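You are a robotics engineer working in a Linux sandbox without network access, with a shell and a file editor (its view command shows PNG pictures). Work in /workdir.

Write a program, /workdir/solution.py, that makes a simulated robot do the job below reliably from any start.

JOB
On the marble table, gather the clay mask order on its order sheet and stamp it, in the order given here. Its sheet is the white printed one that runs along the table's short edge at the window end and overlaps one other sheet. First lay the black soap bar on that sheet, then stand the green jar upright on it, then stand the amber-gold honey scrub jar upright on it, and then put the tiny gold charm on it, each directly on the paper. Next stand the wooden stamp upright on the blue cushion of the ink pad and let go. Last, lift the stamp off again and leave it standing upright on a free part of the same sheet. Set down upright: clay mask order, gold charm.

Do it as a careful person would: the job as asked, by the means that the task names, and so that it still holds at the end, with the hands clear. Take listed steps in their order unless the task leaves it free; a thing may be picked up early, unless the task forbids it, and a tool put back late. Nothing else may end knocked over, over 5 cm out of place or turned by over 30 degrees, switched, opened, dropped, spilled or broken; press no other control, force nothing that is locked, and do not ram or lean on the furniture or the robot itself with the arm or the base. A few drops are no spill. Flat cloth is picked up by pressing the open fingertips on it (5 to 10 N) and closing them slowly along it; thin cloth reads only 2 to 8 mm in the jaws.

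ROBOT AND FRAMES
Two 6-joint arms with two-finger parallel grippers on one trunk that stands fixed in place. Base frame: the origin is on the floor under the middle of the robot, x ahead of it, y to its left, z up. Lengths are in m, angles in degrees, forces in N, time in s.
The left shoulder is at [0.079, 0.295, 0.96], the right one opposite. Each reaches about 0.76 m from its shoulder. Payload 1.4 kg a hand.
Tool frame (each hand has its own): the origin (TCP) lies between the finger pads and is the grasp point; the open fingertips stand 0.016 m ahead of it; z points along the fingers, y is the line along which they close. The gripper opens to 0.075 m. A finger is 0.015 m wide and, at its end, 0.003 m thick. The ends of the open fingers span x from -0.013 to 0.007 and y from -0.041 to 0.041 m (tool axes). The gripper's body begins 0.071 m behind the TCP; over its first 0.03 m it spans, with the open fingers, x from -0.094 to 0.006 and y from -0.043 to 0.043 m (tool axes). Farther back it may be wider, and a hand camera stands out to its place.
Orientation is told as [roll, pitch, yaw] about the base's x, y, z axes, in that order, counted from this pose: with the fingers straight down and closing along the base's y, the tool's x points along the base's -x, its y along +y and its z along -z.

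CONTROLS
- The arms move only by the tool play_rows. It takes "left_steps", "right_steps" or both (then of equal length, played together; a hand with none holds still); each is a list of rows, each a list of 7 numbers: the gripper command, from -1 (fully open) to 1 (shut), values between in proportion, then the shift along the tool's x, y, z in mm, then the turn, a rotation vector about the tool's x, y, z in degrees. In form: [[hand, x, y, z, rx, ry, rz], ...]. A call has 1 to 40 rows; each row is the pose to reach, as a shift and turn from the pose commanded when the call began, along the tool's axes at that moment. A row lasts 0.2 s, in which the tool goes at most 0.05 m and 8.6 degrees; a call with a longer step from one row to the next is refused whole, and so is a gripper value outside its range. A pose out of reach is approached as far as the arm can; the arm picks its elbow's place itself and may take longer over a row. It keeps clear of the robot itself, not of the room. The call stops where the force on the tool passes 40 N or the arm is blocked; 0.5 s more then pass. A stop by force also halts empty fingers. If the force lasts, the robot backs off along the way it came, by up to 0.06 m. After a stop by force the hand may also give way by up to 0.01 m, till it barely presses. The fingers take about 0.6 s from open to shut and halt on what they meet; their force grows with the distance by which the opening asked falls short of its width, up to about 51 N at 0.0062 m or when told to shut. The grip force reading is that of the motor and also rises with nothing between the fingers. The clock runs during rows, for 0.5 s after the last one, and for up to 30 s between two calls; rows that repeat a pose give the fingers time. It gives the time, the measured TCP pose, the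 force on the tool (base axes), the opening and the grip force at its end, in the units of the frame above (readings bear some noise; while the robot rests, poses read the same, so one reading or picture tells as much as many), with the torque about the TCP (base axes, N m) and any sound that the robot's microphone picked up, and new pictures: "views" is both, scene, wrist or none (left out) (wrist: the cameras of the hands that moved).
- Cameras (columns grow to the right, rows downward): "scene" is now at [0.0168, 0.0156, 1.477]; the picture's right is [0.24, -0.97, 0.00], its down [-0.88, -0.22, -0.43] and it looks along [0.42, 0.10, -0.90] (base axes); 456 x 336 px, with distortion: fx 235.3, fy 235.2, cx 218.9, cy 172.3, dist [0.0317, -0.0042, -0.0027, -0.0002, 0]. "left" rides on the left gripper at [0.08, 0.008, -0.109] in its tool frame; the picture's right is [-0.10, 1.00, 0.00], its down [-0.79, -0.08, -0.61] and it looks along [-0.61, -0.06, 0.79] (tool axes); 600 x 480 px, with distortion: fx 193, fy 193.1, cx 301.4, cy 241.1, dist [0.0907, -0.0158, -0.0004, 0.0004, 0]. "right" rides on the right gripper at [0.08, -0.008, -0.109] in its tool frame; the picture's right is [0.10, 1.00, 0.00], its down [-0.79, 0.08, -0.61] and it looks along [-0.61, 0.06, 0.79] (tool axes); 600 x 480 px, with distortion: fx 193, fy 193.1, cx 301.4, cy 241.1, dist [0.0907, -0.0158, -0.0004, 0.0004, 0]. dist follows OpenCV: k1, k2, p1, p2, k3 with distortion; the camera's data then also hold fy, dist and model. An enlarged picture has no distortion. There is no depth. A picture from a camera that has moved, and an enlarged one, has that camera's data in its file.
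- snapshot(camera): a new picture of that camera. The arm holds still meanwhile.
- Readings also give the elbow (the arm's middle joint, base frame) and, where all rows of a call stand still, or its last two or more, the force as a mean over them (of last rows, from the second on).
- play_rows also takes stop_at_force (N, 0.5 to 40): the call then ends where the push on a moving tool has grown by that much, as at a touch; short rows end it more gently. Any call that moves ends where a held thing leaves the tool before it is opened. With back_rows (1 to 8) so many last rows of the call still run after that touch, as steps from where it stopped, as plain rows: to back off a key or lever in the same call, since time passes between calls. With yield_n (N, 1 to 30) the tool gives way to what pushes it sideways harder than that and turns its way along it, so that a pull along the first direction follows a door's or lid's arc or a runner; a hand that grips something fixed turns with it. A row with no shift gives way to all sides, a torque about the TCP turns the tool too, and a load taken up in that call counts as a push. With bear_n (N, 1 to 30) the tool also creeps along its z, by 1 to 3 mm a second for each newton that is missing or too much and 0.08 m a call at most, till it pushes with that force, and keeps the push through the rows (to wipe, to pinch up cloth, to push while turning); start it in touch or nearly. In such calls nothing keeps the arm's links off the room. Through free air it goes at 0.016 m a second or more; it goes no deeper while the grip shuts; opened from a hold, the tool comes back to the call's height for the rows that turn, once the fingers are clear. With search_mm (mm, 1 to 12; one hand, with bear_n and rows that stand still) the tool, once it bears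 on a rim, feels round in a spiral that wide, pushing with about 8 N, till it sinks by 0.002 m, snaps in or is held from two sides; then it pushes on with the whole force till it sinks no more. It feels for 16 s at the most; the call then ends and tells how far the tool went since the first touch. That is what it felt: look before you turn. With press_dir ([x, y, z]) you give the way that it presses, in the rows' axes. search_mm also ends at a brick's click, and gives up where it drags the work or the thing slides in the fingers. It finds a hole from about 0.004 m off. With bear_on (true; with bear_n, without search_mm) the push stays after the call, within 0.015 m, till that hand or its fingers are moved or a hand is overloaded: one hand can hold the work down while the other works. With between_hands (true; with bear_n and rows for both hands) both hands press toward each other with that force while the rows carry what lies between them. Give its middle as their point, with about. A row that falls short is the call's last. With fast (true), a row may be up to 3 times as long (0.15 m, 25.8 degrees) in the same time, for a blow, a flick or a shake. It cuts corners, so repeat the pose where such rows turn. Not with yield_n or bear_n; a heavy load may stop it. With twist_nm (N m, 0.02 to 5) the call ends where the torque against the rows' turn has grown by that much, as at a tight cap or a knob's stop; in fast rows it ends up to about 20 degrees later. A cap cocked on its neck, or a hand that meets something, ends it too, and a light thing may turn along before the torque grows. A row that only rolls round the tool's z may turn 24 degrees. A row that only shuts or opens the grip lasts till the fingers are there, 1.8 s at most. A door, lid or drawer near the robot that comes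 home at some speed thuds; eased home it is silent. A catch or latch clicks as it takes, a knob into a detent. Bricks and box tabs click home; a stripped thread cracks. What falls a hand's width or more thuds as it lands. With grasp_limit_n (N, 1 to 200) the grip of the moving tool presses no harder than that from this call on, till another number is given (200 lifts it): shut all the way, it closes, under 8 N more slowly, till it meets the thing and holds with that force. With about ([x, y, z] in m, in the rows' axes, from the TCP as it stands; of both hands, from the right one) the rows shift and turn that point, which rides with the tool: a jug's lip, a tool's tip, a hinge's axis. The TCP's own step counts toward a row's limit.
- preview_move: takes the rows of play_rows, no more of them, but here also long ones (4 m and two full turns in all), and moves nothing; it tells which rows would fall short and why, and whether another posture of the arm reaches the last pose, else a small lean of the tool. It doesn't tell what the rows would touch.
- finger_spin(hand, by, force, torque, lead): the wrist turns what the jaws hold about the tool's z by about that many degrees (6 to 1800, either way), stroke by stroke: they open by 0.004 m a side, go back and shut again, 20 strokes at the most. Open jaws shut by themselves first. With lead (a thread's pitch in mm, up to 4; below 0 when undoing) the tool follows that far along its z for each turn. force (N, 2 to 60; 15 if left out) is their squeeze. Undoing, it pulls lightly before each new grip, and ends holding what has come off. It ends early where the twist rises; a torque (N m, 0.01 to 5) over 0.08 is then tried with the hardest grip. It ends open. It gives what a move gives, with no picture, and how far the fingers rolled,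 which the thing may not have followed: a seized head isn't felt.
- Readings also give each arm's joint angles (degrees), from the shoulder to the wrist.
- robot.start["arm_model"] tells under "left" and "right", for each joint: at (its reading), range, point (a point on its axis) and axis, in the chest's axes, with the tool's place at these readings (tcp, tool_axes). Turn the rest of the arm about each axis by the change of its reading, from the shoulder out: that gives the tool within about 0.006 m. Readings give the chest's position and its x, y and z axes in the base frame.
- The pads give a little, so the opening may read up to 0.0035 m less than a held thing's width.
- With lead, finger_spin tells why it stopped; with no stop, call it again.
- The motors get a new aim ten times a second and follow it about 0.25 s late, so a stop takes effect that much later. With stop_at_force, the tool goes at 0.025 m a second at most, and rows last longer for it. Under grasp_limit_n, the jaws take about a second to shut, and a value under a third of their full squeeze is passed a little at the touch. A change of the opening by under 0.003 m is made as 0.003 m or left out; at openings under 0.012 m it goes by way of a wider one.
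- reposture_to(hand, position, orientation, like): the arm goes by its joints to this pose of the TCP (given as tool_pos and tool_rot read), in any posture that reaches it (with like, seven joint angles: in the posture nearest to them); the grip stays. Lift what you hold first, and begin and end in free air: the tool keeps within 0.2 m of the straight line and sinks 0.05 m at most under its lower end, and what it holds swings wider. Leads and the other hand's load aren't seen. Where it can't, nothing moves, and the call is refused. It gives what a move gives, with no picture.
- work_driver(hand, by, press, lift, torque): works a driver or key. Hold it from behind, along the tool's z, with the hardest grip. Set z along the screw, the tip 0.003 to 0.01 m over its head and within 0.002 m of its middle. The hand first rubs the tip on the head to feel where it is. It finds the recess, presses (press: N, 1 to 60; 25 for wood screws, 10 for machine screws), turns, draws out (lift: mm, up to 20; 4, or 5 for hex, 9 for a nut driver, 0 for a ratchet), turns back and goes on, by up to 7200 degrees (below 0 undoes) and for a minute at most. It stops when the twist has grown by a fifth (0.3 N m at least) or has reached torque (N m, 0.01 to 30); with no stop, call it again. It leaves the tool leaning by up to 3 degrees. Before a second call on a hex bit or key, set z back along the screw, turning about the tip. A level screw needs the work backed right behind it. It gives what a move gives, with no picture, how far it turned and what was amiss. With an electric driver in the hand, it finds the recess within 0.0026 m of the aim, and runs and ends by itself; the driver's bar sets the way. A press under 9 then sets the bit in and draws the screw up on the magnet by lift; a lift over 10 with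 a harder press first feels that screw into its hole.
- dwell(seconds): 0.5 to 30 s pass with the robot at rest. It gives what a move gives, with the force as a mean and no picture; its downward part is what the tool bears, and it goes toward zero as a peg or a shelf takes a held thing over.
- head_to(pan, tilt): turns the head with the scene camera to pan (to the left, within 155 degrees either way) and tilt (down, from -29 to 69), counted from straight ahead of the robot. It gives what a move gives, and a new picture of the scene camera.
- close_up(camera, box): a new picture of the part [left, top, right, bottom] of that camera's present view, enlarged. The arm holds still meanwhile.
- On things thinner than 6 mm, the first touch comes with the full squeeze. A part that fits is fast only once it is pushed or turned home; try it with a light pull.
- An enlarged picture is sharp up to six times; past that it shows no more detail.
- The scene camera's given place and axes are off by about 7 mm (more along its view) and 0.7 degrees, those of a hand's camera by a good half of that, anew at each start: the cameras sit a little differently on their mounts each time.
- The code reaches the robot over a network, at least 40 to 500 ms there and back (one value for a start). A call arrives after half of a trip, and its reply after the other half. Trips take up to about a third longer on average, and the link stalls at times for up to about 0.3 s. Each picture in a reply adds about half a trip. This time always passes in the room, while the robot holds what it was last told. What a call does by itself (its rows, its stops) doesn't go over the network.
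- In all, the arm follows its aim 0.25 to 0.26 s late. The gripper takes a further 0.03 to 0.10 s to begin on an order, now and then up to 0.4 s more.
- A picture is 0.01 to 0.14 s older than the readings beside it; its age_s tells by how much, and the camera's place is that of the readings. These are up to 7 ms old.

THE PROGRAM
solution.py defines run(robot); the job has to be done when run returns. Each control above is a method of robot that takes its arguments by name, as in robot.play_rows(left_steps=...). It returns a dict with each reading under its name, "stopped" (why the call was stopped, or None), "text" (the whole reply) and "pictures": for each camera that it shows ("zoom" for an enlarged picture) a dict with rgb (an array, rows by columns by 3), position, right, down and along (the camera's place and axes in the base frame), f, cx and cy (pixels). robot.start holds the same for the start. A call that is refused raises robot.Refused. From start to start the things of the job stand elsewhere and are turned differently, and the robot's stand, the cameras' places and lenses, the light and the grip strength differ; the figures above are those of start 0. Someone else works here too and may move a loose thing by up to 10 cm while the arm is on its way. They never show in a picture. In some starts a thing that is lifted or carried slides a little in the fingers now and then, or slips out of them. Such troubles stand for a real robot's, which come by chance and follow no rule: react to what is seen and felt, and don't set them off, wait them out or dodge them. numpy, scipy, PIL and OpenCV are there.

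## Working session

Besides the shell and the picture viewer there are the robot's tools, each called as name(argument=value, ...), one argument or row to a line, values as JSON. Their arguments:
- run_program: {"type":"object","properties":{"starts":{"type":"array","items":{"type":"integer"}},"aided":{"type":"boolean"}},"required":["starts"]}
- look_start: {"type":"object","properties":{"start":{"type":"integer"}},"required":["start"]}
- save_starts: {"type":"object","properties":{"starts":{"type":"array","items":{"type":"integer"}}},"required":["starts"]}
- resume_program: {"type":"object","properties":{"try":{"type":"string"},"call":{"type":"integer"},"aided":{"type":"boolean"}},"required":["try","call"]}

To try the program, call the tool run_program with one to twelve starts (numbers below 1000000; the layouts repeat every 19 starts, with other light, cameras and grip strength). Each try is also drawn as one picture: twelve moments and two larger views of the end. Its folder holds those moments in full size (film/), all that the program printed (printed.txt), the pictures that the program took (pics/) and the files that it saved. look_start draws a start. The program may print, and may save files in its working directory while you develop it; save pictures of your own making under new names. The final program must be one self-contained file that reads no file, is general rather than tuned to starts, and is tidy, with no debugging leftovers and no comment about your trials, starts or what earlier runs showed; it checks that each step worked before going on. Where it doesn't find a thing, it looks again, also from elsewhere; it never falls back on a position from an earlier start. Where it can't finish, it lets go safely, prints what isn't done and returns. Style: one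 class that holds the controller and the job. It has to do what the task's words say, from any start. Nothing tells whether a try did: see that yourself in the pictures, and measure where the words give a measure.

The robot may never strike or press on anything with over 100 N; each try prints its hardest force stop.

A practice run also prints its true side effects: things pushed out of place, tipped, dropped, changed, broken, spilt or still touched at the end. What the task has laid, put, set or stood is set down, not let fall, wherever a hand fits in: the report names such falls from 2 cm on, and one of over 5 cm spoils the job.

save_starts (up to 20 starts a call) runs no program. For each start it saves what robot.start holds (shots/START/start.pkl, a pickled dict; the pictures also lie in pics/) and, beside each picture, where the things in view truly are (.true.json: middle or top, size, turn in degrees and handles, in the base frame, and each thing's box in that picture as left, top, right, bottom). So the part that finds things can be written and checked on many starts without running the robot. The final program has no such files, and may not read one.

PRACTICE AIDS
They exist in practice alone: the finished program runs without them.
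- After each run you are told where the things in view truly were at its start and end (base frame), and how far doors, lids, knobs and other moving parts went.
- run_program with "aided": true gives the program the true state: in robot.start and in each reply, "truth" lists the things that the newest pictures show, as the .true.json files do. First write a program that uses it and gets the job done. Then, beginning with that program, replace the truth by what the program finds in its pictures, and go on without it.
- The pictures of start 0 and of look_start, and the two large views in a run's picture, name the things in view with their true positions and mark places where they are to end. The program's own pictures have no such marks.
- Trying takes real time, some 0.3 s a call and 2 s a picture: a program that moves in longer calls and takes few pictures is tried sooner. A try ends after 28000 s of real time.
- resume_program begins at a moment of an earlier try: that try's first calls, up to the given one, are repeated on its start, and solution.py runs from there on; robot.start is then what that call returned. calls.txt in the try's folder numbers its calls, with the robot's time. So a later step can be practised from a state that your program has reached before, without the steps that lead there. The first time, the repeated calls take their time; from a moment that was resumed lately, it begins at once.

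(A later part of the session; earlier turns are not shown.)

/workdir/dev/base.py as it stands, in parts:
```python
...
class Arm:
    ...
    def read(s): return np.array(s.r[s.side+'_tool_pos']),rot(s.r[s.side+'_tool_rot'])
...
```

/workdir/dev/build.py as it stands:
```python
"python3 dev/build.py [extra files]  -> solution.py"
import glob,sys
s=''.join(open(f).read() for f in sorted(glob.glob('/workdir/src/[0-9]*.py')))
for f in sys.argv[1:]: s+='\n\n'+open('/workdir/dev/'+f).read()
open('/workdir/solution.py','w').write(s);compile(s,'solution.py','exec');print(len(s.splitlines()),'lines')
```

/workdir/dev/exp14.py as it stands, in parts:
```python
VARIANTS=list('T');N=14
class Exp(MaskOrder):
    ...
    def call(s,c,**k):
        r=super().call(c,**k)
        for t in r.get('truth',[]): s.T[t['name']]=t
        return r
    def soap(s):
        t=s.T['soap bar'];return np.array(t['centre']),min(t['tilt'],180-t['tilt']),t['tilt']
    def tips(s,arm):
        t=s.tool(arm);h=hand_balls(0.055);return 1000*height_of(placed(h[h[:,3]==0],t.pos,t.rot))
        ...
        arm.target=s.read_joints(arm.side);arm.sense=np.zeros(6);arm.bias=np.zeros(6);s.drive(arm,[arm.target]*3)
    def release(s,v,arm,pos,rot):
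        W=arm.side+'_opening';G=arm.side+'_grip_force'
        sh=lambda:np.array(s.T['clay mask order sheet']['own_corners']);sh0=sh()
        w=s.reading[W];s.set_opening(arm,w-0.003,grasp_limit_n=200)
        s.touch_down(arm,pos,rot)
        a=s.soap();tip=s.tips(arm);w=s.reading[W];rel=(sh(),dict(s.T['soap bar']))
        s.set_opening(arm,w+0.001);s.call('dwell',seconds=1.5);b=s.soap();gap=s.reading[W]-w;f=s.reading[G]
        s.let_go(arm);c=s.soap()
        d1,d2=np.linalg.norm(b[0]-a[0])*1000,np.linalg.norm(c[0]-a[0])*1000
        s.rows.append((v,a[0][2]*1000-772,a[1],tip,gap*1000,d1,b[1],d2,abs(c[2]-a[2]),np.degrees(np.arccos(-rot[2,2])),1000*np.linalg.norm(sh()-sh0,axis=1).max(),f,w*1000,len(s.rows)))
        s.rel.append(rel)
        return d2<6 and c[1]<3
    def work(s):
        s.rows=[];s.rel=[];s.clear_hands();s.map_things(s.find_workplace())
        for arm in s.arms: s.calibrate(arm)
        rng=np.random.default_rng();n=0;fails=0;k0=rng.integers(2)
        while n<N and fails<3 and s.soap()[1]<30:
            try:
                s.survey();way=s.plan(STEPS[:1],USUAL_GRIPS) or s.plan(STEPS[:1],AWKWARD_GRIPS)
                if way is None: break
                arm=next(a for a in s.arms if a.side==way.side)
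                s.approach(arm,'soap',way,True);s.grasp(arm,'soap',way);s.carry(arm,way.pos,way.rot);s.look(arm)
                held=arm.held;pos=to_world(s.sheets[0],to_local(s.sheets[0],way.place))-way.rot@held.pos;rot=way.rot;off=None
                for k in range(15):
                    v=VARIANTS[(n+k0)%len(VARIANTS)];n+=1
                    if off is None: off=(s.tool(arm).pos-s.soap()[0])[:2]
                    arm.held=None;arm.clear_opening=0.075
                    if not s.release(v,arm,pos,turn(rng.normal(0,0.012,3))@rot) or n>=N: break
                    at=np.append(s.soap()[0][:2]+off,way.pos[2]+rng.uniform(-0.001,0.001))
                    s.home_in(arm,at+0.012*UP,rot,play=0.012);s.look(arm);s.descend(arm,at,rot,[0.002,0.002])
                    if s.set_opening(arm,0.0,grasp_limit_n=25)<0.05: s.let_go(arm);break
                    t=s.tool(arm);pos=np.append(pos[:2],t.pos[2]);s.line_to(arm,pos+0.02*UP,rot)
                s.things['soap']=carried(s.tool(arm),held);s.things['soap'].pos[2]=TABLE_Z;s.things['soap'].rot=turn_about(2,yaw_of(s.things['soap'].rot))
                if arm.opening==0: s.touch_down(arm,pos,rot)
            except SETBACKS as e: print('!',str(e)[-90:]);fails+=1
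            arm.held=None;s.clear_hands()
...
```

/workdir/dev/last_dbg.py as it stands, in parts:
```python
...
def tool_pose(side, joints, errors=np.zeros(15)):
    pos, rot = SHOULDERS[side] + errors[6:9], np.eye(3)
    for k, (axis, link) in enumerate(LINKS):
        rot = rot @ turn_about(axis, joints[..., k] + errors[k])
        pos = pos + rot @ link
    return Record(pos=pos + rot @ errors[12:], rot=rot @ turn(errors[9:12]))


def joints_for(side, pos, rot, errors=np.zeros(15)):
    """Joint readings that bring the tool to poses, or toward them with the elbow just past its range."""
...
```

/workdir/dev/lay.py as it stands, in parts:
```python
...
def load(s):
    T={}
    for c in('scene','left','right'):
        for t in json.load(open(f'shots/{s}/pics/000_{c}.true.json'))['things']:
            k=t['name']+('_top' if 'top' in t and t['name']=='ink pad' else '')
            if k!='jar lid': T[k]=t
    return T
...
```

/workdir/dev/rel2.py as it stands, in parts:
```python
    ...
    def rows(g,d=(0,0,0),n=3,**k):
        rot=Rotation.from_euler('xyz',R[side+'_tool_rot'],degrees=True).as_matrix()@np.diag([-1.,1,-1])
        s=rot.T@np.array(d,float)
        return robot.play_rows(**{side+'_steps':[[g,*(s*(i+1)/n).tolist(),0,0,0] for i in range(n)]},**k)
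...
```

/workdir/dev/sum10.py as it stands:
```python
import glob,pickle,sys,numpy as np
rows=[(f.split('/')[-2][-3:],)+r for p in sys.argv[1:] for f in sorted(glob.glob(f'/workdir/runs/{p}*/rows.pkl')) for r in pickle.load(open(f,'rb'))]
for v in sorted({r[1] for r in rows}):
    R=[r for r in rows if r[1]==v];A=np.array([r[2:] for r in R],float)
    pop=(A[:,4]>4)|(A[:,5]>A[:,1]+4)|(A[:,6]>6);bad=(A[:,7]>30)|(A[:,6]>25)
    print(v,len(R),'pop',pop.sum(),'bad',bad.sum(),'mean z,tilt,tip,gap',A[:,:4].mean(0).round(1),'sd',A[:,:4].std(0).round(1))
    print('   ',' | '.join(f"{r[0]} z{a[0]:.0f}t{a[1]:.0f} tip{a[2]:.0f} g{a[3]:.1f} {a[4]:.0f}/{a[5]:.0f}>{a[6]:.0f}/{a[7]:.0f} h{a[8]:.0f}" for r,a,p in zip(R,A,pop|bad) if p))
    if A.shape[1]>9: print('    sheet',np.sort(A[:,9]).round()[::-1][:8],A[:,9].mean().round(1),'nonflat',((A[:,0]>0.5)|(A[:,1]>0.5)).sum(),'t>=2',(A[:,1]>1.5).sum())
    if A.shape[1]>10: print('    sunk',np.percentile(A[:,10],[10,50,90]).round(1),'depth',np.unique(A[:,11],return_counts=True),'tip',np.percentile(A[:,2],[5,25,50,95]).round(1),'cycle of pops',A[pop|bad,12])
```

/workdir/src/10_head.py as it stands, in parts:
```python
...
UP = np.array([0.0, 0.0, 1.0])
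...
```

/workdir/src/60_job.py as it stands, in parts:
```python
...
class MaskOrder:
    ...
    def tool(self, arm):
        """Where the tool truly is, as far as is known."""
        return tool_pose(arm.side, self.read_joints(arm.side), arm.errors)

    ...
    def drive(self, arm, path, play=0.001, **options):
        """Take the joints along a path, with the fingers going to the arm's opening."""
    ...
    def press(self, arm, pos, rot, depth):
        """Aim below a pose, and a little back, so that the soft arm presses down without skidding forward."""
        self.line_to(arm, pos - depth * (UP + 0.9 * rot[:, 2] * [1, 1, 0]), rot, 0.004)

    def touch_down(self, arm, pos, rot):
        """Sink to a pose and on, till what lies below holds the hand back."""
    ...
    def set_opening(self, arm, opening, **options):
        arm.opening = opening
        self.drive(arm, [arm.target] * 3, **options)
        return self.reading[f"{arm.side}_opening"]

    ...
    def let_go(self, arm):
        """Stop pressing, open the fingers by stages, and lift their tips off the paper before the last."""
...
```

run_program(
  starts=[221,222,223,224,227,228,230,231,232,234,235,243],
  aided=true,
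)

```text
start 221: the program ran to its end; ended at 392 s after 204 calls; force stops 0; side effects: soap bar tipped; picture: runs/086_start221/film.png
truly, at the start (base frame, m): soap bar middle [0.712, -0.252, 0.772], turned 60.0 degrees; clay mask order sheet middle [0.599, 0.056, 0.76], its own corners [[0.571, 0.236, 0.76], [0.42, 0.09, 0.76], [0.626, -0.123, 0.76], [0.777, 0.022, 0.76]], 100% lying open; clay mask jar middle [0.495, -0.057, 0.784], turned -135.0 degrees; scrub jar middle [0.431, 0.007, 0.786], turned -135.0 degrees; rubber stamp middle [0.448, 0.255, 0.798], turned -92.0 degrees; ink pad top [0.349, 0.146, 0.774], turned -135.0 degrees; ink pad middle [0.374, 0.12, 0.768], turned -135.0 degrees; jar lid middle [0.431, 0.007, 0.809], turned -135.0 degrees; jar lid middle [0.495, -0.057, 0.805], turned -135.0 degrees; jar lid middle [0.491, 0.371, 0.807], turned -120.0 degrees; cream jar middle [0.491, 0.371, 0.785], turned -120.0 degrees
truly, at the end (base frame, m): soap bar middle [0.538, 0.09, 0.8], turned -37.0 degrees; clay mask order sheet middle [0.572, 0.086, 0.76], its own corners [[0.54, 0.265, 0.76], [0.393, 0.115, 0.76], [0.604, -0.093, 0.76], [0.752, 0.057, 0.76]], 100% lying open; clay mask jar middle [0.495, -0.057, 0.784], turned -135.0 degrees; scrub jar middle [0.431, 0.007, 0.786], turned -135.0 degrees; small gold charm middle [0.576, -0.153, 0.769], turned 102.0 degrees; rubber stamp middle [0.448, 0.255, 0.798], turned -92.0 degrees; ink pad top [0.347, 0.15, 0.774], turned -131.0 degrees; jar lid middle [0.491, 0.371, 0.807], turned -120.0 degrees; cream jar middle [0.491, 0.371, 0.785], turned -120.0 degrees
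! the soap is not where it was
! w 5 (right hand): the held thing left the tool; the commanded pose is now the measured one
7

start 222: the program ran to its end; ended at 185 s after 101 calls; force stops 0; side effects: soap bar tipped; picture: runs/086_start222/film.png
truly, at the start (base frame, m): soap bar middle [0.638, -0.256, 0.772], turned -93.0 degrees; clay mask order sheet middle [0.563, 0.021, 0.76], its own corners [[0.536, 0.201, 0.76], [0.385, 0.055, 0.76], [0.591, -0.159, 0.76], [0.742, -0.013, 0.76]], 100% lying open; clay mask jar middle [0.46, -0.092, 0.784], turned -135.0 degrees; scrub jar middle [0.396, -0.028, 0.786], turned -135.0 degrees; small gold charm middle [0.542, -0.151, 0.769], turned 60.0 degrees; rubber stamp middle [0.432, 0.158, 0.798], turned -120.0 degrees; ink pad top [0.32, 0.086, 0.774], turned 50.0 degrees; ink pad middle [0.292, 0.109, 0.768], turned 50.0 degrees; jar lid middle [0.396, -0.028, 0.809], turned -135.0 degrees; jar lid middle [0.456, 0.336, 0.807], turned -120.0 degrees; jar lid middle [0.46, -0.092, 0.805], turned -135.0 degrees; cream jar middle [0.456, 0.336, 0.785], turned -120.0 degrees
truly, at the end (base frame, m): soap bar middle [0.623, -0.057, 0.788], turned -146.0 degrees; clay mask order sheet middle [0.57, 0.024, 0.76], its own corners [[0.545, 0.204, 0.76], [0.392, 0.06, 0.76], [0.596, -0.156, 0.76], [0.749, -0.012, 0.76]], 100% lying open; clay mask jar middle [0.46, -0.092, 0.784], turned -135.0 degrees; scrub jar middle [0.396, -0.028, 0.786], turned -135.0 degrees; small gold charm middle [0.542, -0.151, 0.769], turned 60.0 degrees; rubber stamp middle [0.432, 0.158, 0.798], turned -120.0 degrees; ink pad top [0.32, 0.086, 0.774], turned 50.0 degrees; jar lid middle [0.456, 0.336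, 0.807], turned -120.0 degrees; cream jar middle [0.456, 0.336, 0.785], turned -120.0 degrees
4

start 223: the program ran to its end; ended at 478 s after 292 calls; force stops 0; side effects: none; picture: runs/086_start223/film.png
truly, at the start (base frame, m): soap bar middle [0.69, -0.313, 0.772], turned 134.0 degrees; clay mask order sheet middle [0.599, -0.014, 0.76], its own corners [[0.571, 0.165, 0.76], [0.42, 0.02, 0.76], [0.626, -0.194, 0.76], [0.777, -0.048, 0.76]], 100% lying open; clay mask jar middle [0.495, -0.127, 0.784], turned -135.0 degrees; scrub jar middle [0.431, -0.064, 0.786], turned -135.0 degrees; rubber stamp middle [0.416, 0.25, 0.798], turned 125.0 degrees; ink pad top [0.244, 0.153, 0.774], turned -105.0 degrees; ink pad middle [0.279, 0.144, 0.768], turned -105.0 degrees; jar lid middle [0.431, -0.064, 0.809], turned -135.0 degrees; jar lid middle [0.491, 0.301, 0.807], turned -120.0 degrees; cream jar middle [0.491, 0.301, 0.785], turned -120.0 degrees; jar lid middle [0.495, -0.127, 0.805], turned -135.0 degrees
truly, at the end (base frame, m): soap bar middle [0.584, -0.053, 0.772], turned 130.0 degrees; clay mask order sheet middle [0.61, -0.011, 0.76], its own corners [[0.625, 0.171, 0.76], [0.444, 0.064, 0.76], [0.596, -0.192, 0.76], [0.776, -0.085, 0.76]], 100% lying open; clay mask jar middle [0.495, -0.127, 0.784], turned -135.0 degrees; scrub jar middle [0.431, -0.064, 0.786], turned -135.0 degrees; small gold charm middle [0.701, -0.18, 0.769], turned 96.0 degrees; rubber stamp middle [0.416, 0.25, 0.798], turned 125.0 degrees; ink pad top [0.244, 0.153, 0.774], turned -105.0 degrees; jar lid middle [0.491, 0.301, 0.807], turned -120.0 degrees; cream jar middle [0.491, 0.301, 0.785], turned -120.0 degrees; ink pad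 middle [0.279, 0.144, 0.768], turned -105.0 degrees
! the left arm didn't get there: out of reach
Setback: the left arm didn't get there: out of reach.
Setback: the left arm didn't get there: out of reach.
13

start 224: the program ran to its end; ended at 256 s after 145 calls; force stops 0; side effects: soap bar tipped; picture: runs/086_start224/film.png
truly, at the start (base frame, m): soap bar middle [0.692, -0.232, 0.772], turned -114.0 degrees; clay mask order sheet middle [0.634, 0.021, 0.76], its own corners [[0.607, 0.201, 0.76], [0.455, 0.055, 0.76], [0.662, -0.159, 0.76], [0.813, -0.013, 0.76]], 100% lying open; clay mask jar middle [0.53, -0.092, 0.784], turned -135.0 degrees; scrub jar middle [0.467, -0.028, 0.786], turned -135.0 degrees; rubber stamp middle [0.448, 0.248, 0.798], turned -1.0 degrees; ink pad top [0.343, 0.102, 0.774], turned -9.0 degrees; ink pad middle [0.349, 0.138, 0.768], turned -9.0 degrees; jar lid middle [0.467, -0.028, 0.809], turned -135.0 degrees; jar lid middle [0.527, 0.336, 0.807], turned -120.0 degrees; cream jar middle [0.527, 0.336, 0.785], turned -120.0 degrees; jar lid middle [0.53, -0.092, 0.805], turned -135.0 degrees
truly, at the end (base frame, m): soap bar middle [0.52, 0.081, 0.8], turned 64.0 degrees; clay mask order sheet middle [0.618, 0.03, 0.76], its own corners [[0.617, 0.212, 0.76], [0.446, 0.091, 0.76], [0.618, -0.152, 0.76], [0.789, -0.03, 0.76]], 100% lying open; clay mask jar middle [0.53, -0.092, 0.784], turned -135.0 degrees; scrub jar middle [0.467, -0.028, 0.786], turned -135.0 degrees; small gold charm middle [0.614, -0.201, 0.769], turned 81.0 degrees; rubber stamp middle [0.448, 0.248, 0.798], turned -1.0 degrees; ink pad top [0.343, 0.102, 0.774], turned -9.0 degrees; jar lid middle [0.527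, 0.336, 0.807], turned -120.0 degrees; cream jar middle [0.527, 0.336, 0.785], turned -120.0 degrees
6

start 227: the program ran to its end; ended at 550 s after 304 calls; force stops 0; side effects: soap bar tipped; picture: runs/086_start227/film.png
truly, at the start (base frame, m): soap bar middle [0.528, -0.204, 0.772], turned -104.0 degrees; clay mask order sheet middle [0.663, 0.016, 0.76], its own corners [[0.771, 0.163, 0.76], [0.561, 0.167, 0.76], [0.555, -0.13, 0.76], [0.765, -0.134, 0.76]], 100% lying open; clay mask jar middle [0.51, 0.01, 0.784], turned 180.0 degrees; scrub jar middle [0.51, 0.1, 0.786], turned 180.0 degrees; small gold charm middle [0.546, -0.103, 0.769], turned -133.0 degrees; rubber stamp middle [0.661, 0.315, 0.798], turned 21.0 degrees; ink pad top [0.5, 0.292, 0.774], turned -89.0 degrees; jar lid middle [0.51, 0.1, 0.809], turned 180.0 degrees; ink pad middle [0.536, 0.293, 0.768], turned -89.0 degrees; jar lid middle [0.51, 0.01, 0.805], turned 180.0 degrees
truly, at the end (base frame, m): soap bar middle [0.602, -0.033, 0.772], turned -102.0 degrees; clay mask order sheet middle [0.64, 0.058, 0.76], its own corners [[0.75, 0.204, 0.76], [0.54, 0.21, 0.76], [0.531, -0.087, 0.76], [0.741, -0.093, 0.76]], 100% lying open; clay mask jar middle [0.51, 0.01, 0.784], turned -180.0 degrees; scrub jar middle [0.51, 0.1, 0.786], turned -180.0 degrees; small gold charm middle [0.522, -0.097, 0.769], turned -131.0 degrees; rubber stamp middle [0.661, 0.315, 0.798], turned 21.0 degrees; ink pad top [0.5, 0.292, 0.774], turned -89.0 degrees; ink pad middle [0.536, 0.293, 0.768], turned -89.0 degrees
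! the right arm didn't get there: out of reach
Setback: the right arm didn't get there: out of reach.
Setback: the right arm didn't get there: out of reach.
! the right arm didn't get there: out of reach
Setback: the right arm didn't get there: out of reach.
Setback: the right arm didn't get there: out of reach.
12

start 228: the program ran to its end; ended at 168 s after 82 calls; force stops 0; side effects: soap bar tipped; picture: runs/086_start228/film.png
truly, at the start (base frame, m): soap bar middle [0.608, -0.16, 0.772], turned -173.0 degrees; clay mask order sheet middle [0.563, 0.092, 0.76], its own corners [[0.536, 0.272, 0.76], [0.385, 0.126, 0.76], [0.591, -0.088, 0.76], [0.742, 0.058, 0.76]], 100% lying open; clay mask jar middle [0.46, -0.021, 0.784], turned -135.0 degrees; scrub jar middle [0.396, 0.043, 0.786], turned -135.0 degrees; small gold charm middle [0.663, -0.045, 0.769], turned -175.0 degrees; rubber stamp middle [0.45, 0.252, 0.798], turned -35.0 degrees; ink pad top [0.347, 0.137, 0.774], turned 53.0 degrees; ink pad middle [0.318, 0.158, 0.768], turned 53.0 degrees; jar lid middle [0.46, -0.021, 0.805], turned -135.0 degrees; jar lid middle [0.396, 0.043, 0.809], turned -135.0 degrees; jar lid middle [0.456, 0.407, 0.807], turned -120.0 degrees; cream jar middle [0.456, 0.407, 0.785], turned -120.0 degrees
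truly, at the end (base frame, m): soap bar middle [0.592, 0.014, 0.788], turned -146.0 degrees; clay mask order sheet middle [0.565, 0.089, 0.76], its own corners [[0.531, 0.267, 0.76], [0.385, 0.116, 0.76], [0.599, -0.09, 0.76], [0.745, 0.061, 0.76]], 100% lying open; clay mask jar middle [0.46, -0.021, 0.784], turned -135.0 degrees; scrub jar middle [0.396, 0.043, 0.786], turned -135.0 degrees; small gold charm middle [0.663, -0.045, 0.769], turned -175.0 degrees; rubber stamp middle [0.45, 0.252, 0.798], turned -35.0 degrees; ink pad top [0.347, 0.137, 0.774], turned 53.0 degrees; jar lid middle [0.456, 0.407, 0.807], turned -120.0 degrees; cream jar middle [0.456, 0.407, 0.785], turned -120.0 degrees; ink pad middle [0.318, 0.158, 0.768], turned 53.0 degrees
3

start 230: the program ran to its end; ended at 481 s after 284 calls; force stops 0; side effects: gold charm tipped; soap bar tipped; gold charm on the floor; picture: runs/086_start230/film.png
truly, at the start (base frame, m): soap bar middle [0.664, -0.206, 0.772], turned -65.0 degrees; clay mask order sheet middle [0.599, 0.056, 0.76], its own corners [[0.571, 0.236, 0.76], [0.42, 0.09, 0.76], [0.626, -0.123, 0.76], [0.777, 0.022, 0.76]], 100% lying open; clay mask jar middle [0.495, -0.057, 0.784], turned -135.0 degrees; scrub jar middle [0.431, 0.007, 0.786], turned -135.0 degrees; small gold charm middle [0.573, -0.12, 0.769], turned 159.0 degrees; rubber stamp middle [0.467, 0.273, 0.798], turned -117.0 degrees; ink pad top [0.335, 0.133, 0.774], turned -139.0 degrees; ink pad middle [0.359, 0.106, 0.768], turned -139.0 degrees; jar lid middle [0.431, 0.007, 0.809], turned -135.0 degrees; jar lid middle [0.495, -0.057, 0.805], turned -135.0 degrees; jar lid middle [0.491, 0.371, 0.807], turned -120.0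 degrees; cream jar middle [0.491, 0.371, 0.785], turned -120.0 degrees
truly, at the end (base frame, m): soap bar middle [0.601, -0.015, 0.772], turned -43.0 degrees; clay mask order sheet middle [0.609, 0.018, 0.76], its own corners [[0.607, 0.2, 0.76], [0.437, 0.077, 0.76], [0.61, -0.164, 0.76], [0.781, -0.041, 0.76]], 100% lying open; clay mask jar middle [0.495, -0.057, 0.784], turned -135.0 degrees; scrub jar middle [0.431, 0.007, 0.786], turned -135.0 degrees; rubber stamp middle [0.467, 0.273, 0.798], turned -117.0 degrees; ink pad top [0.339, 0.129, 0.774], turned -142.0 degrees; jar lid middle [0.491, 0.371, 0.807], turned -120.0 degrees; cream jar middle [0.491, 0.371, 0.785], turned -120.0 degrees
14

start 231: the program ran to its end; ended at 415 s after 244 calls; force stops 0; side effects: none; picture: runs/086_start231/film.png
truly, at the start (base frame, m): soap bar middle [0.72, -0.178, 0.772], turned 8.0 degrees; clay mask order sheet middle [0.634, 0.092, 0.76], its own corners [[0.607, 0.272, 0.76], [0.455, 0.126, 0.76], [0.662, -0.088, 0.76], [0.813, 0.058, 0.76]], 100% lying open; clay mask jar middle [0.53, -0.021, 0.784], turned -135.0 degrees; scrub jar middle [0.467, 0.043, 0.786], turned -135.0 degrees; small gold charm middle [0.629, -0.113, 0.769], turned -108.0 degrees; rubber stamp middle [0.449, 0.303, 0.798], turned 62.0 degrees; ink pad top [0.371, 0.23, 0.774], turned -145.0 degrees; ink pad middle [0.392, 0.201, 0.768], turned -145.0 degrees; jar lid middle [0.467, 0.043, 0.809], turned -135.0 degrees; jar lid middle [0.527, 0.407, 0.807], turned -120.0 degrees; cream jar middle [0.527, 0.407, 0.785], turned -120.0 degrees; jar lid middle [0.53, -0.021, 0.805], turned -135.0 degrees
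truly, at the end (base frame, m): soap bar middle [0.65, 0.012, 0.772], turned 46.0 degrees; clay mask order sheet middle [0.627, 0.101, 0.76], its own corners [[0.58, 0.277, 0.76], [0.445, 0.116, 0.76], [0.673, -0.075, 0.76], [0.808, 0.087, 0.76]], 100% lying open; clay mask jar middle [0.53, -0.021, 0.784], turned -135.0 degrees; scrub jar middle [0.467, 0.043, 0.786], turned -135.0 degrees; small gold charm middle [0.629, -0.113, 0.769], turned -108.0 degrees; rubber stamp middle [0.449, 0.303, 0.798], turned 62.0 degrees; ink pad top [0.371, 0.23, 0.774], turned -145.0 degrees; jar lid middle [0.527, 0.407, 0.807], turned -120.0 degrees; cream jar middle [0.527, 0.407, 0.785], turned -120.0 degrees; ink pad middle [0.392, 0.201, 0.768], turned -145.0 degrees
14

start 232: the program ran to its end; ended at 118 s after 53 calls; force stops 0; side effects: soap bar tipped; soap bar was let fall 3 cm into its place; picture: runs/086_start232/film.png
truly, at the start (base frame, m): soap bar middle [0.655, -0.261, 0.772], turned 16.0 degrees; clay mask order sheet middle [0.599, -0.014, 0.76], its own corners [[0.571, 0.165, 0.76], [0.42, 0.02, 0.76], [0.626, -0.194, 0.76], [0.777, -0.048, 0.76]], 100% lying open; clay mask jar middle [0.495, -0.127, 0.784], turned -135.0 degrees; scrub jar middle [0.431, -0.064, 0.786], turned -135.0 degrees; small gold charm middle [0.591, -0.211, 0.769], turned 27.0 degrees; rubber stamp middle [0.44, 0.136, 0.798], turned 131.0 degrees; ink pad top [0.286, 0.147, 0.774], turned -149.0 degrees; ink pad middle [0.304, 0.116, 0.768], turned -149.0 degrees; jar lid middle [0.431, -0.064, 0.809], turned -135.0 degrees; jar lid middle [0.495, -0.127, 0.805], turned -135.0 degrees; jar lid middle [0.491, 0.301, 0.807], turned -120.0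 degrees; cream jar middle [0.491, 0.301, 0.785], turned -120.0 degrees
truly, at the end (base frame, m): soap bar middle [0.743, -0.049, 0.788], turned -12.0 degrees; clay mask order sheet middle [0.601, -0.015, 0.76], its own corners [[0.571, 0.164, 0.76], [0.422, 0.016, 0.76], [0.632, -0.194, 0.76], [0.781, -0.046, 0.76]], 100% lying open; clay mask jar middle [0.495, -0.127, 0.784], turned -135.0 degrees; scrub jar middle [0.431, -0.064, 0.786], turned -135.0 degrees; small gold charm middle [0.591, -0.211, 0.769], turned 27.0 degrees; rubber stamp middle [0.44, 0.136, 0.798], turned 131.0 degrees; ink pad top [0.286, 0.147, 0.774], turned -149.0 degrees; jar lid middle [0.491, 0.301, 0.807], turned -120.0 degrees; cream jar middle [0.491, 0.301, 0.785], turned -120.0 degrees; ink pad middle [0.304, 0.116, 0.768], turned -149.0 degrees
1

start 234: the program ran to its end; ended at 124 s after 66 calls; force stops 0; side effects: soap bar tipped; soap bar was let fall 4 cm into its place; picture: runs/086_start234/film.png
truly, at the start (base frame, m): soap bar middle [0.651, -0.211, 0.772], turned 15.0 degrees; clay mask order sheet middle [0.599, 0.056, 0.76], its own corners [[0.571, 0.236, 0.76], [0.42, 0.09, 0.76], [0.626, -0.123, 0.76], [0.777, 0.022, 0.76]], 100% lying open; clay mask jar middle [0.495, -0.057, 0.784], turned -135.0 degrees; scrub jar middle [0.431, 0.007, 0.786], turned -135.0 degrees; small gold charm middle [0.57, -0.116, 0.769], turned 100.0 degrees; rubber stamp middle [0.455, 0.203, 0.798], turned -85.0 degrees; ink pad top [0.331, 0.151, 0.774], turned -146.0 degrees; ink pad middle [0.351, 0.121, 0.768], turned -146.0 degrees; jar lid middle [0.431, 0.007, 0.809], turned -135.0 degrees; jar lid middle [0.491, 0.371, 0.807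], turned -120.0 degrees; cream jar middle [0.491, 0.371, 0.785], turned -120.0 degrees; jar lid middle [0.495, -0.057, 0.805], turned -135.0 degrees
truly, at the end (base frame, m): soap bar middle [0.679, 0.059, 0.788], turned 64.0 degrees; clay mask order sheet middle [0.602, 0.056, 0.76], its own corners [[0.573, 0.236, 0.76], [0.423, 0.089, 0.76], [0.631, -0.123, 0.76], [0.781, 0.023, 0.76]], 100% lying open; clay mask jar middle [0.495, -0.057, 0.784], turned -135.0 degrees; scrub jar middle [0.431, 0.007, 0.786], turned -135.0 degrees; small gold charm middle [0.57, -0.116, 0.769], turned 100.0 degrees; rubber stamp middle [0.455, 0.203, 0.798], turned -85.0 degrees; ink pad top [0.331, 0.151, 0.774], turned -146.0 degrees; jar lid middle [0.491, 0.371, 0.807], turned -120.0 degrees; cream jar middle [0.491, 0.371, 0.785], turned -120.0 degrees
2

start 235: the program ran to its end; ended at 122 s after 67 calls; force stops 0; side effects: soap bar tipped; soap bar was let fall 2 cm into its place; picture: runs/086_start235/film.png
truly, at the start (base frame, m): soap bar middle [0.506, -0.24, 0.772], turned -39.0 degrees; clay mask order sheet middle [0.663, 0.016, 0.76], its own corners [[0.771, 0.163, 0.76], [0.561, 0.167, 0.76], [0.555, -0.13, 0.76], [0.765, -0.134, 0.76]], 100% lying open; clay mask jar middle [0.51, 0.01, 0.784], turned 180.0 degrees; scrub jar middle [0.51, 0.1, 0.786], turned 180.0 degrees; small gold charm middle [0.514, -0.124, 0.769], turned 69.0 degrees; rubber stamp middle [0.663, 0.288, 0.798], turned -142.0 degrees; ink pad top [0.519, 0.244, 0.774], turned -10.0 degrees; jar lid middle [0.51, 0.1, 0.809], turned 180.0 degrees; jar lid middle [0.51, 0.01, 0.805], turned 180.0 degrees; ink pad middle [0.525, 0.28, 0.768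], turned -10.0 degrees
truly, at the end (base frame, m): soap bar middle [0.673, -0.054, 0.788], turned 14.0 degrees; clay mask order sheet middle [0.664, 0.017, 0.76], its own corners [[0.772, 0.163, 0.76], [0.562, 0.168, 0.76], [0.556, -0.129, 0.76], [0.766, -0.134, 0.76]], 100% lying open; clay mask jar middle [0.51, 0.01, 0.784], turned 180.0 degrees; scrub jar middle [0.51, 0.1, 0.786], turned 180.0 degrees; small gold charm middle [0.514, -0.124, 0.769], turned 69.0 degrees; rubber stamp middle [0.663, 0.288, 0.798], turned -142.0 degrees; ink pad top [0.519, 0.244, 0.774], turned -10.0 degrees
2

start 243: the program ran to its end; ended at 109 s after 56 calls; force stops 0; side effects: soap bar tipped; picture: runs/086_start243/film.png
truly, at the start (base frame, m): soap bar middle [0.692, -0.232, 0.772], turned -114.0 degrees; clay mask order sheet middle [0.634, 0.021, 0.76], its own corners [[0.607, 0.201, 0.76], [0.455, 0.055, 0.76], [0.662, -0.159, 0.76], [0.813, -0.013, 0.76]], 100% lying open; clay mask jar middle [0.53, -0.092, 0.784], turned -135.0 degrees; scrub jar middle [0.467, -0.028, 0.786], turned -135.0 degrees; rubber stamp middle [0.448, 0.248, 0.798], turned -1.0 degrees; ink pad top [0.343, 0.102, 0.774], turned -9.0 degrees; ink pad middle [0.349, 0.138, 0.768], turned -9.0 degrees; jar lid middle [0.467, -0.028, 0.809], turned -135.0 degrees; jar lid middle [0.527, 0.336, 0.807], turned -120.0 degrees; jar lid middle [0.53, -0.092, 0.805], turned -135.0 degrees; cream jar middle [0.527, 0.336, 0.785], turned -120.0 degrees
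truly, at the end (base frame, m): soap bar middle [0.711, -0.011, 0.788], turned -137.0 degrees; clay mask order sheet middle [0.635, 0.021, 0.76], its own corners [[0.607, 0.201, 0.76], [0.456, 0.055, 0.76], [0.663, -0.158, 0.76], [0.813, -0.012, 0.76]], 100% lying open; clay mask jar middle [0.53, -0.092, 0.784], turned -135.0 degrees; scrub jar middle [0.467, -0.028, 0.786], turned -135.0 degrees; small gold charm middle [0.614, -0.201, 0.769], turned 81.0 degrees; rubber stamp middle [0.448, 0.248, 0.798], turned -1.0 degrees; ink pad top [0.343, 0.102, 0.774], turned -9.0 degrees; jar lid middle [0.527, 0.336, 0.807], turned -120.0 degrees; cream jar middle [0.527, 0.336, 0.785], turned -120.0 degrees
1
```

```bash
cd /workdir; cp dev/solution_v079.py solution.py; python3 dev/sum10.py 086
```

```text
T 79 pop 19 bad 11 mean z,tilt,tip,gap [1.1 1.4 3.6 1.1] sd [0.9 1.4 2.9 0.4]
    221 z3t5 tip1 g0.9 31/90>31/85 h43 | 222 z2t4 tip9 g0.8 41/90>41/86 h50 | 223 z2t2 tip4 g0.8 29/65>13/2 h49 | 223 z1t1 tip1 g1.1 1/0>6/1 h40 | 223 z1t1 tip6 g2.9 5/0>4/1 h42 | 224 z5t8 tip2 g1.9 6/0>6/8 h48 | 224 z4t8 tip0 g0.9 4/0>4/8 h48 | 224 z2t2 tip4 g0.9 4/0>6/178 h49 | 224 z1t2 tip5 g3.0 30/90>30/88 h43 | 227 z1t2 tip2 g1.0 148/0>148/178 h41 | 228 z0t0 tip4 g0.9 23/90>22/90 h43 | 230 z1t2 tip-0 g2.4 3/0>6/2 h41 | 230 z0t1 tip2 g0.8 65/0>65/179 h24 | 230 z1t2 tip5 g0.8 5/0>5/2 h48 | 231 z2t2 tip4 g1.0 4/0>4/2 h48 | 232 z1t2 tip7 g1.0 133/90>133/88 h46 | 234 z1t1 tip1 g0.9 113/90>113/89 h42 | 235 z2t2 tip7 g1.1 64/90>64/88 h31 | 243 z2t2 tip5 g1.0 83/90>83/88 h50
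    sheet [48. 38. 23. 22. 16. 14. 14. 13.] 6.1 nonflat 62 t>=2 29
    sunk [0.  0.1 2.7] depth (array([54.7, 54.8, 54.9, 55. , 55.1, 55.2, 55.3, 55.4, 55.5, 55.6, 55.7,
       55.8, 55.9, 56. , 56.2, 56.3, 56.4, 56.6, 56.7, 56.8, 57. , 57.1]), array([15,  9,  1, 12,  1,  8,  2,  3,  1,  3,  3,  1,  3,  4,  1,  1,  1,
        3,  1,  3,  2,  1])) tip [-0.   1.4  3.   9. ] cycle of pops [6. 3. 2. 5. 8. 1. 3. 4. 5. 4. 2. 3. 5. 7. 4. 0. 1. 1. 0.]
```

```bash
cd /workdir; cat > dev/an14.py <<'EOF'
import glob,pickle,numpy as np
D=[]
for f in sorted(glob.glob('runs/086*/rows.pkl')):
    R=pickle.load(open(f,'rb'));L=pickle.load(open(f.replace('rows','rel'),'rb'))
    for r,(sh,t) in zip(R,L):
        c=sh.mean(0);ex=sh[1]-sh[0];ey=sh[3]-sh[0];ex/=np.linalg.norm(ex);ey/=np.linalg.norm(ey)
        p=np.array(t['centre'])-c;yaw=(np.radians(t['yaw'])-np.arctan2(ex[1],ex[0])+np.pi/2)%np.pi-np.pi/2
        D.append((f[-12:-9],p@ex*1000,p@ey*1000,np.degrees(yaw),r[1],r[2],r[3],r[8]>30 or r[7]>25 or r[6]>40))
for d in D: print(d[0],np.round(d[1:7]).astype(int),'FLIP' if d[7] else '')
print(L[0][1])
EOF
python3 dev/an14.py | paste - - - | column -t -s$'\t' | cut -c1-400
```

```text
bash: column: command not found
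```

```bash
cd /workdir; python3 dev/an14.py | sed 's/  */ /g' | paste - - - | cut -c1-600
```

```text
221 [45 93 1 2 4 7] 	221 [40 94 2 0 0 2] 	221 [45 99 1 1 1 8] 
221 [ 48 105 3 1 2 10] 	221 [37 97 -2 1 1 2] 	221 [ 37 -41 -27 1 2 8] 
221 [ 33 -42 -28 3 5 1] FLIP	222 [46 84 4 2 3 0] 	222 [50 81 4 1 1 5] 
222 [48 81 6 0 0 6] 	222 [53 81 5 2 4 9] FLIP	223 [ 49 2 -88 1 1 0] 
223 [ 49 0 -88 1 1 0] 	223 [51 2 90 2 2 4] FLIP	223 [ 50 -10 83 1 1 6] 
223 [ 56 -3 -88 0 0 0] 	223 [ 63 1 -86 1 1 1] 	223 [ 57 -11 87 1 1 3] 
223 [59 -5 85 0 0 2] 	223 [ 51 14 -83 1 1 6] 	223 [ 42 20 -89 0 0 3] 
223 [ 44 23 -87 1 1 7] 	223 [ 45 28 -85 0 0 2] 	223 [ 45 22 -81 0 0 3] 
224 [50 93 7 1 1 1] 	224 [50 91 4 5 8 2] 	224 [47 92 3 1 1 5] 
224 [38 85 3 4 8 0] 	224 [26 99 10 2 2 4] FLIP	224 [ 38 -98 -3 1 2 5] FLIP
227 [49 86 62 0 0 9] 	227 [49 85 61 1 1 1] 	227 [49 86 63 1 1 6] 
227 [48 88 62 0 0 3] 	227 [50 84 63 1 2 2] FLIP	227 [ 37 -63 73 2 2 4] 
227 [ 27 -67 76 0 0 5] 	227 [ 18 -59 71 1 1 6] 	227 [ 8 -55 67 0 0 6] 
227 [19 61 78 1 1 1] 	227 [20 60 82 1 1 3] 	227 [35 89 84 2 2 3] 
228 [46 82 0 1 2 9] 	228 [43 80 -3 1 1 7] 	228 [49 80 -3 0 0 4] FLIP
230 [ 45 -23 -74 1 2 0] 	230 [ 45 -19 -71 1 2 1] 	230 [ 46 -22 -70 1 2 0] 
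230 [ 45 -17 -71 1 2 0] 	230 [ 42 -36 -75 1 1 0] 	230 [ 43 -34 -75 0 1 2] FLIP
230 [36 35 87 1 1 10] 	230 [40 38 86 1 2 5] 	230 [30 36 87 1 1 6] 
230 [ 31 34 -90 1 1 1] 	230 [ 25 28 -90 0 0 3] 	230 [ 27 28 -87 1 1 0] 
230 [ 23 26 -85 0 0 0] 	230 [ 22 19 -84 1 1 0] 	231 [48 79 -6 1 1 10] 
231 [47 77 -6 1 1 1] 	231 [50 74 -5 0 0 3] 	231 [51 78 -5 1 1 8] 
231 [51 82 -6 2 2 4] 	231 [52 79 -6 2 2 2] 	231 [52 70 -4 2 2 6] 
231 [53 72 -3 2 2 2] 	231 [52 73 -4 1 1 2] 	231 [50 78 -5 1 1 3] 
231 [50 76 -7 2 2 2] 	231 [58 75 -7 1 1 1] 	231 [57 74 -5 0 0 2] 
231 [54 74 -4 1 1 -2] 	232 [46 82 1 1 2 7] FLIP	234 [50 92 -3 0 0 6] 
234 [49 92 -5 1 1 1] FLIP	235 [ 49 100 5 1 2 7] 	235 [45 99 4 2 2 7] FLIP
243 [49 77 3 2 2 5] FLIP	{'name': 'soap bar', 'centre': [0.652, -0.068, 0.774], 'size': [0.08, 0.055, 0.024], 'yaw': -133.0, 'tilt': 2, 'foot_top_z': [0.76, 0.787]}	
```

```bash
cd /workdir; python3 - <<'EOF'
s=open('dev/exp14.py').read()
a=s.index("    def release(");b=s.index("    def work(")
s=s[:a]+'''    def release(s,v,arm,pos,rot):
        W=arm.side+'_opening'
        sh=lambda:np.array(s.T['clay mask order sheet']['own_corners']);sh0=sh()
        s.touch_down(arm,pos,rot)
        aim=tool_pose(arm.side,arm.target,arm.errors);s.set_opening(arm,0.0,grasp_limit_n=1)
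        s.press(arm,aim.pos,aim.rot,0.006);s.call('dwell',seconds=4.0)
        a0=s.soap();t0=s.tool(arm);sh1=sh()
        arm.target=joints_for(arm.side,t0.pos-0.002*UP,t0.rot,arm.errors);arm.sense=np.zeros(6);s.drive(arm,[arm.target]*3)
        t1=s.tool(arm);s.call('dwell',seconds=3.0);t2=s.tool(arm)
        a=s.soap();tip=s.tips(arm);w=s.reading[W];s.rel.append((sh(),dict(s.T['soap bar']),a0,t0.pos,t1.pos,t2.pos,sh1,sh0))
        s.set_opening(arm,w+0.005);b=s.soap();gap=s.reading[W]-w;t3=s.tool(arm)
        s.let_go(arm);c=s.soap()
        d1,d2=np.linalg.norm(b[0]-a[0])*1000,np.linalg.norm(c[0]-a[0])*1000
        s.rows.append((v,a[0][2]*1000-772,a[1],tip,gap*1000,d1,b[1],d2,abs(c[2]-a[2]),np.degrees(np.arccos(-rot[2,2])),1000*np.linalg.norm(sh()-sh0,axis=1).max(),1000*(t3.pos[2]-t2.pos[2]),round(1000*(t2.pos[2]-t0.pos[2])),len(s.rows)))
        return d2<6 and c[1]<3
'''+s[b:]
s=s.replace("VARIANTS=list('T')","VARIANTS=list('C')")
open('dev/exp15.py','w').write(s)
EOF
python3 dev/build.py exp15.py
```

```text
1532 lines
```

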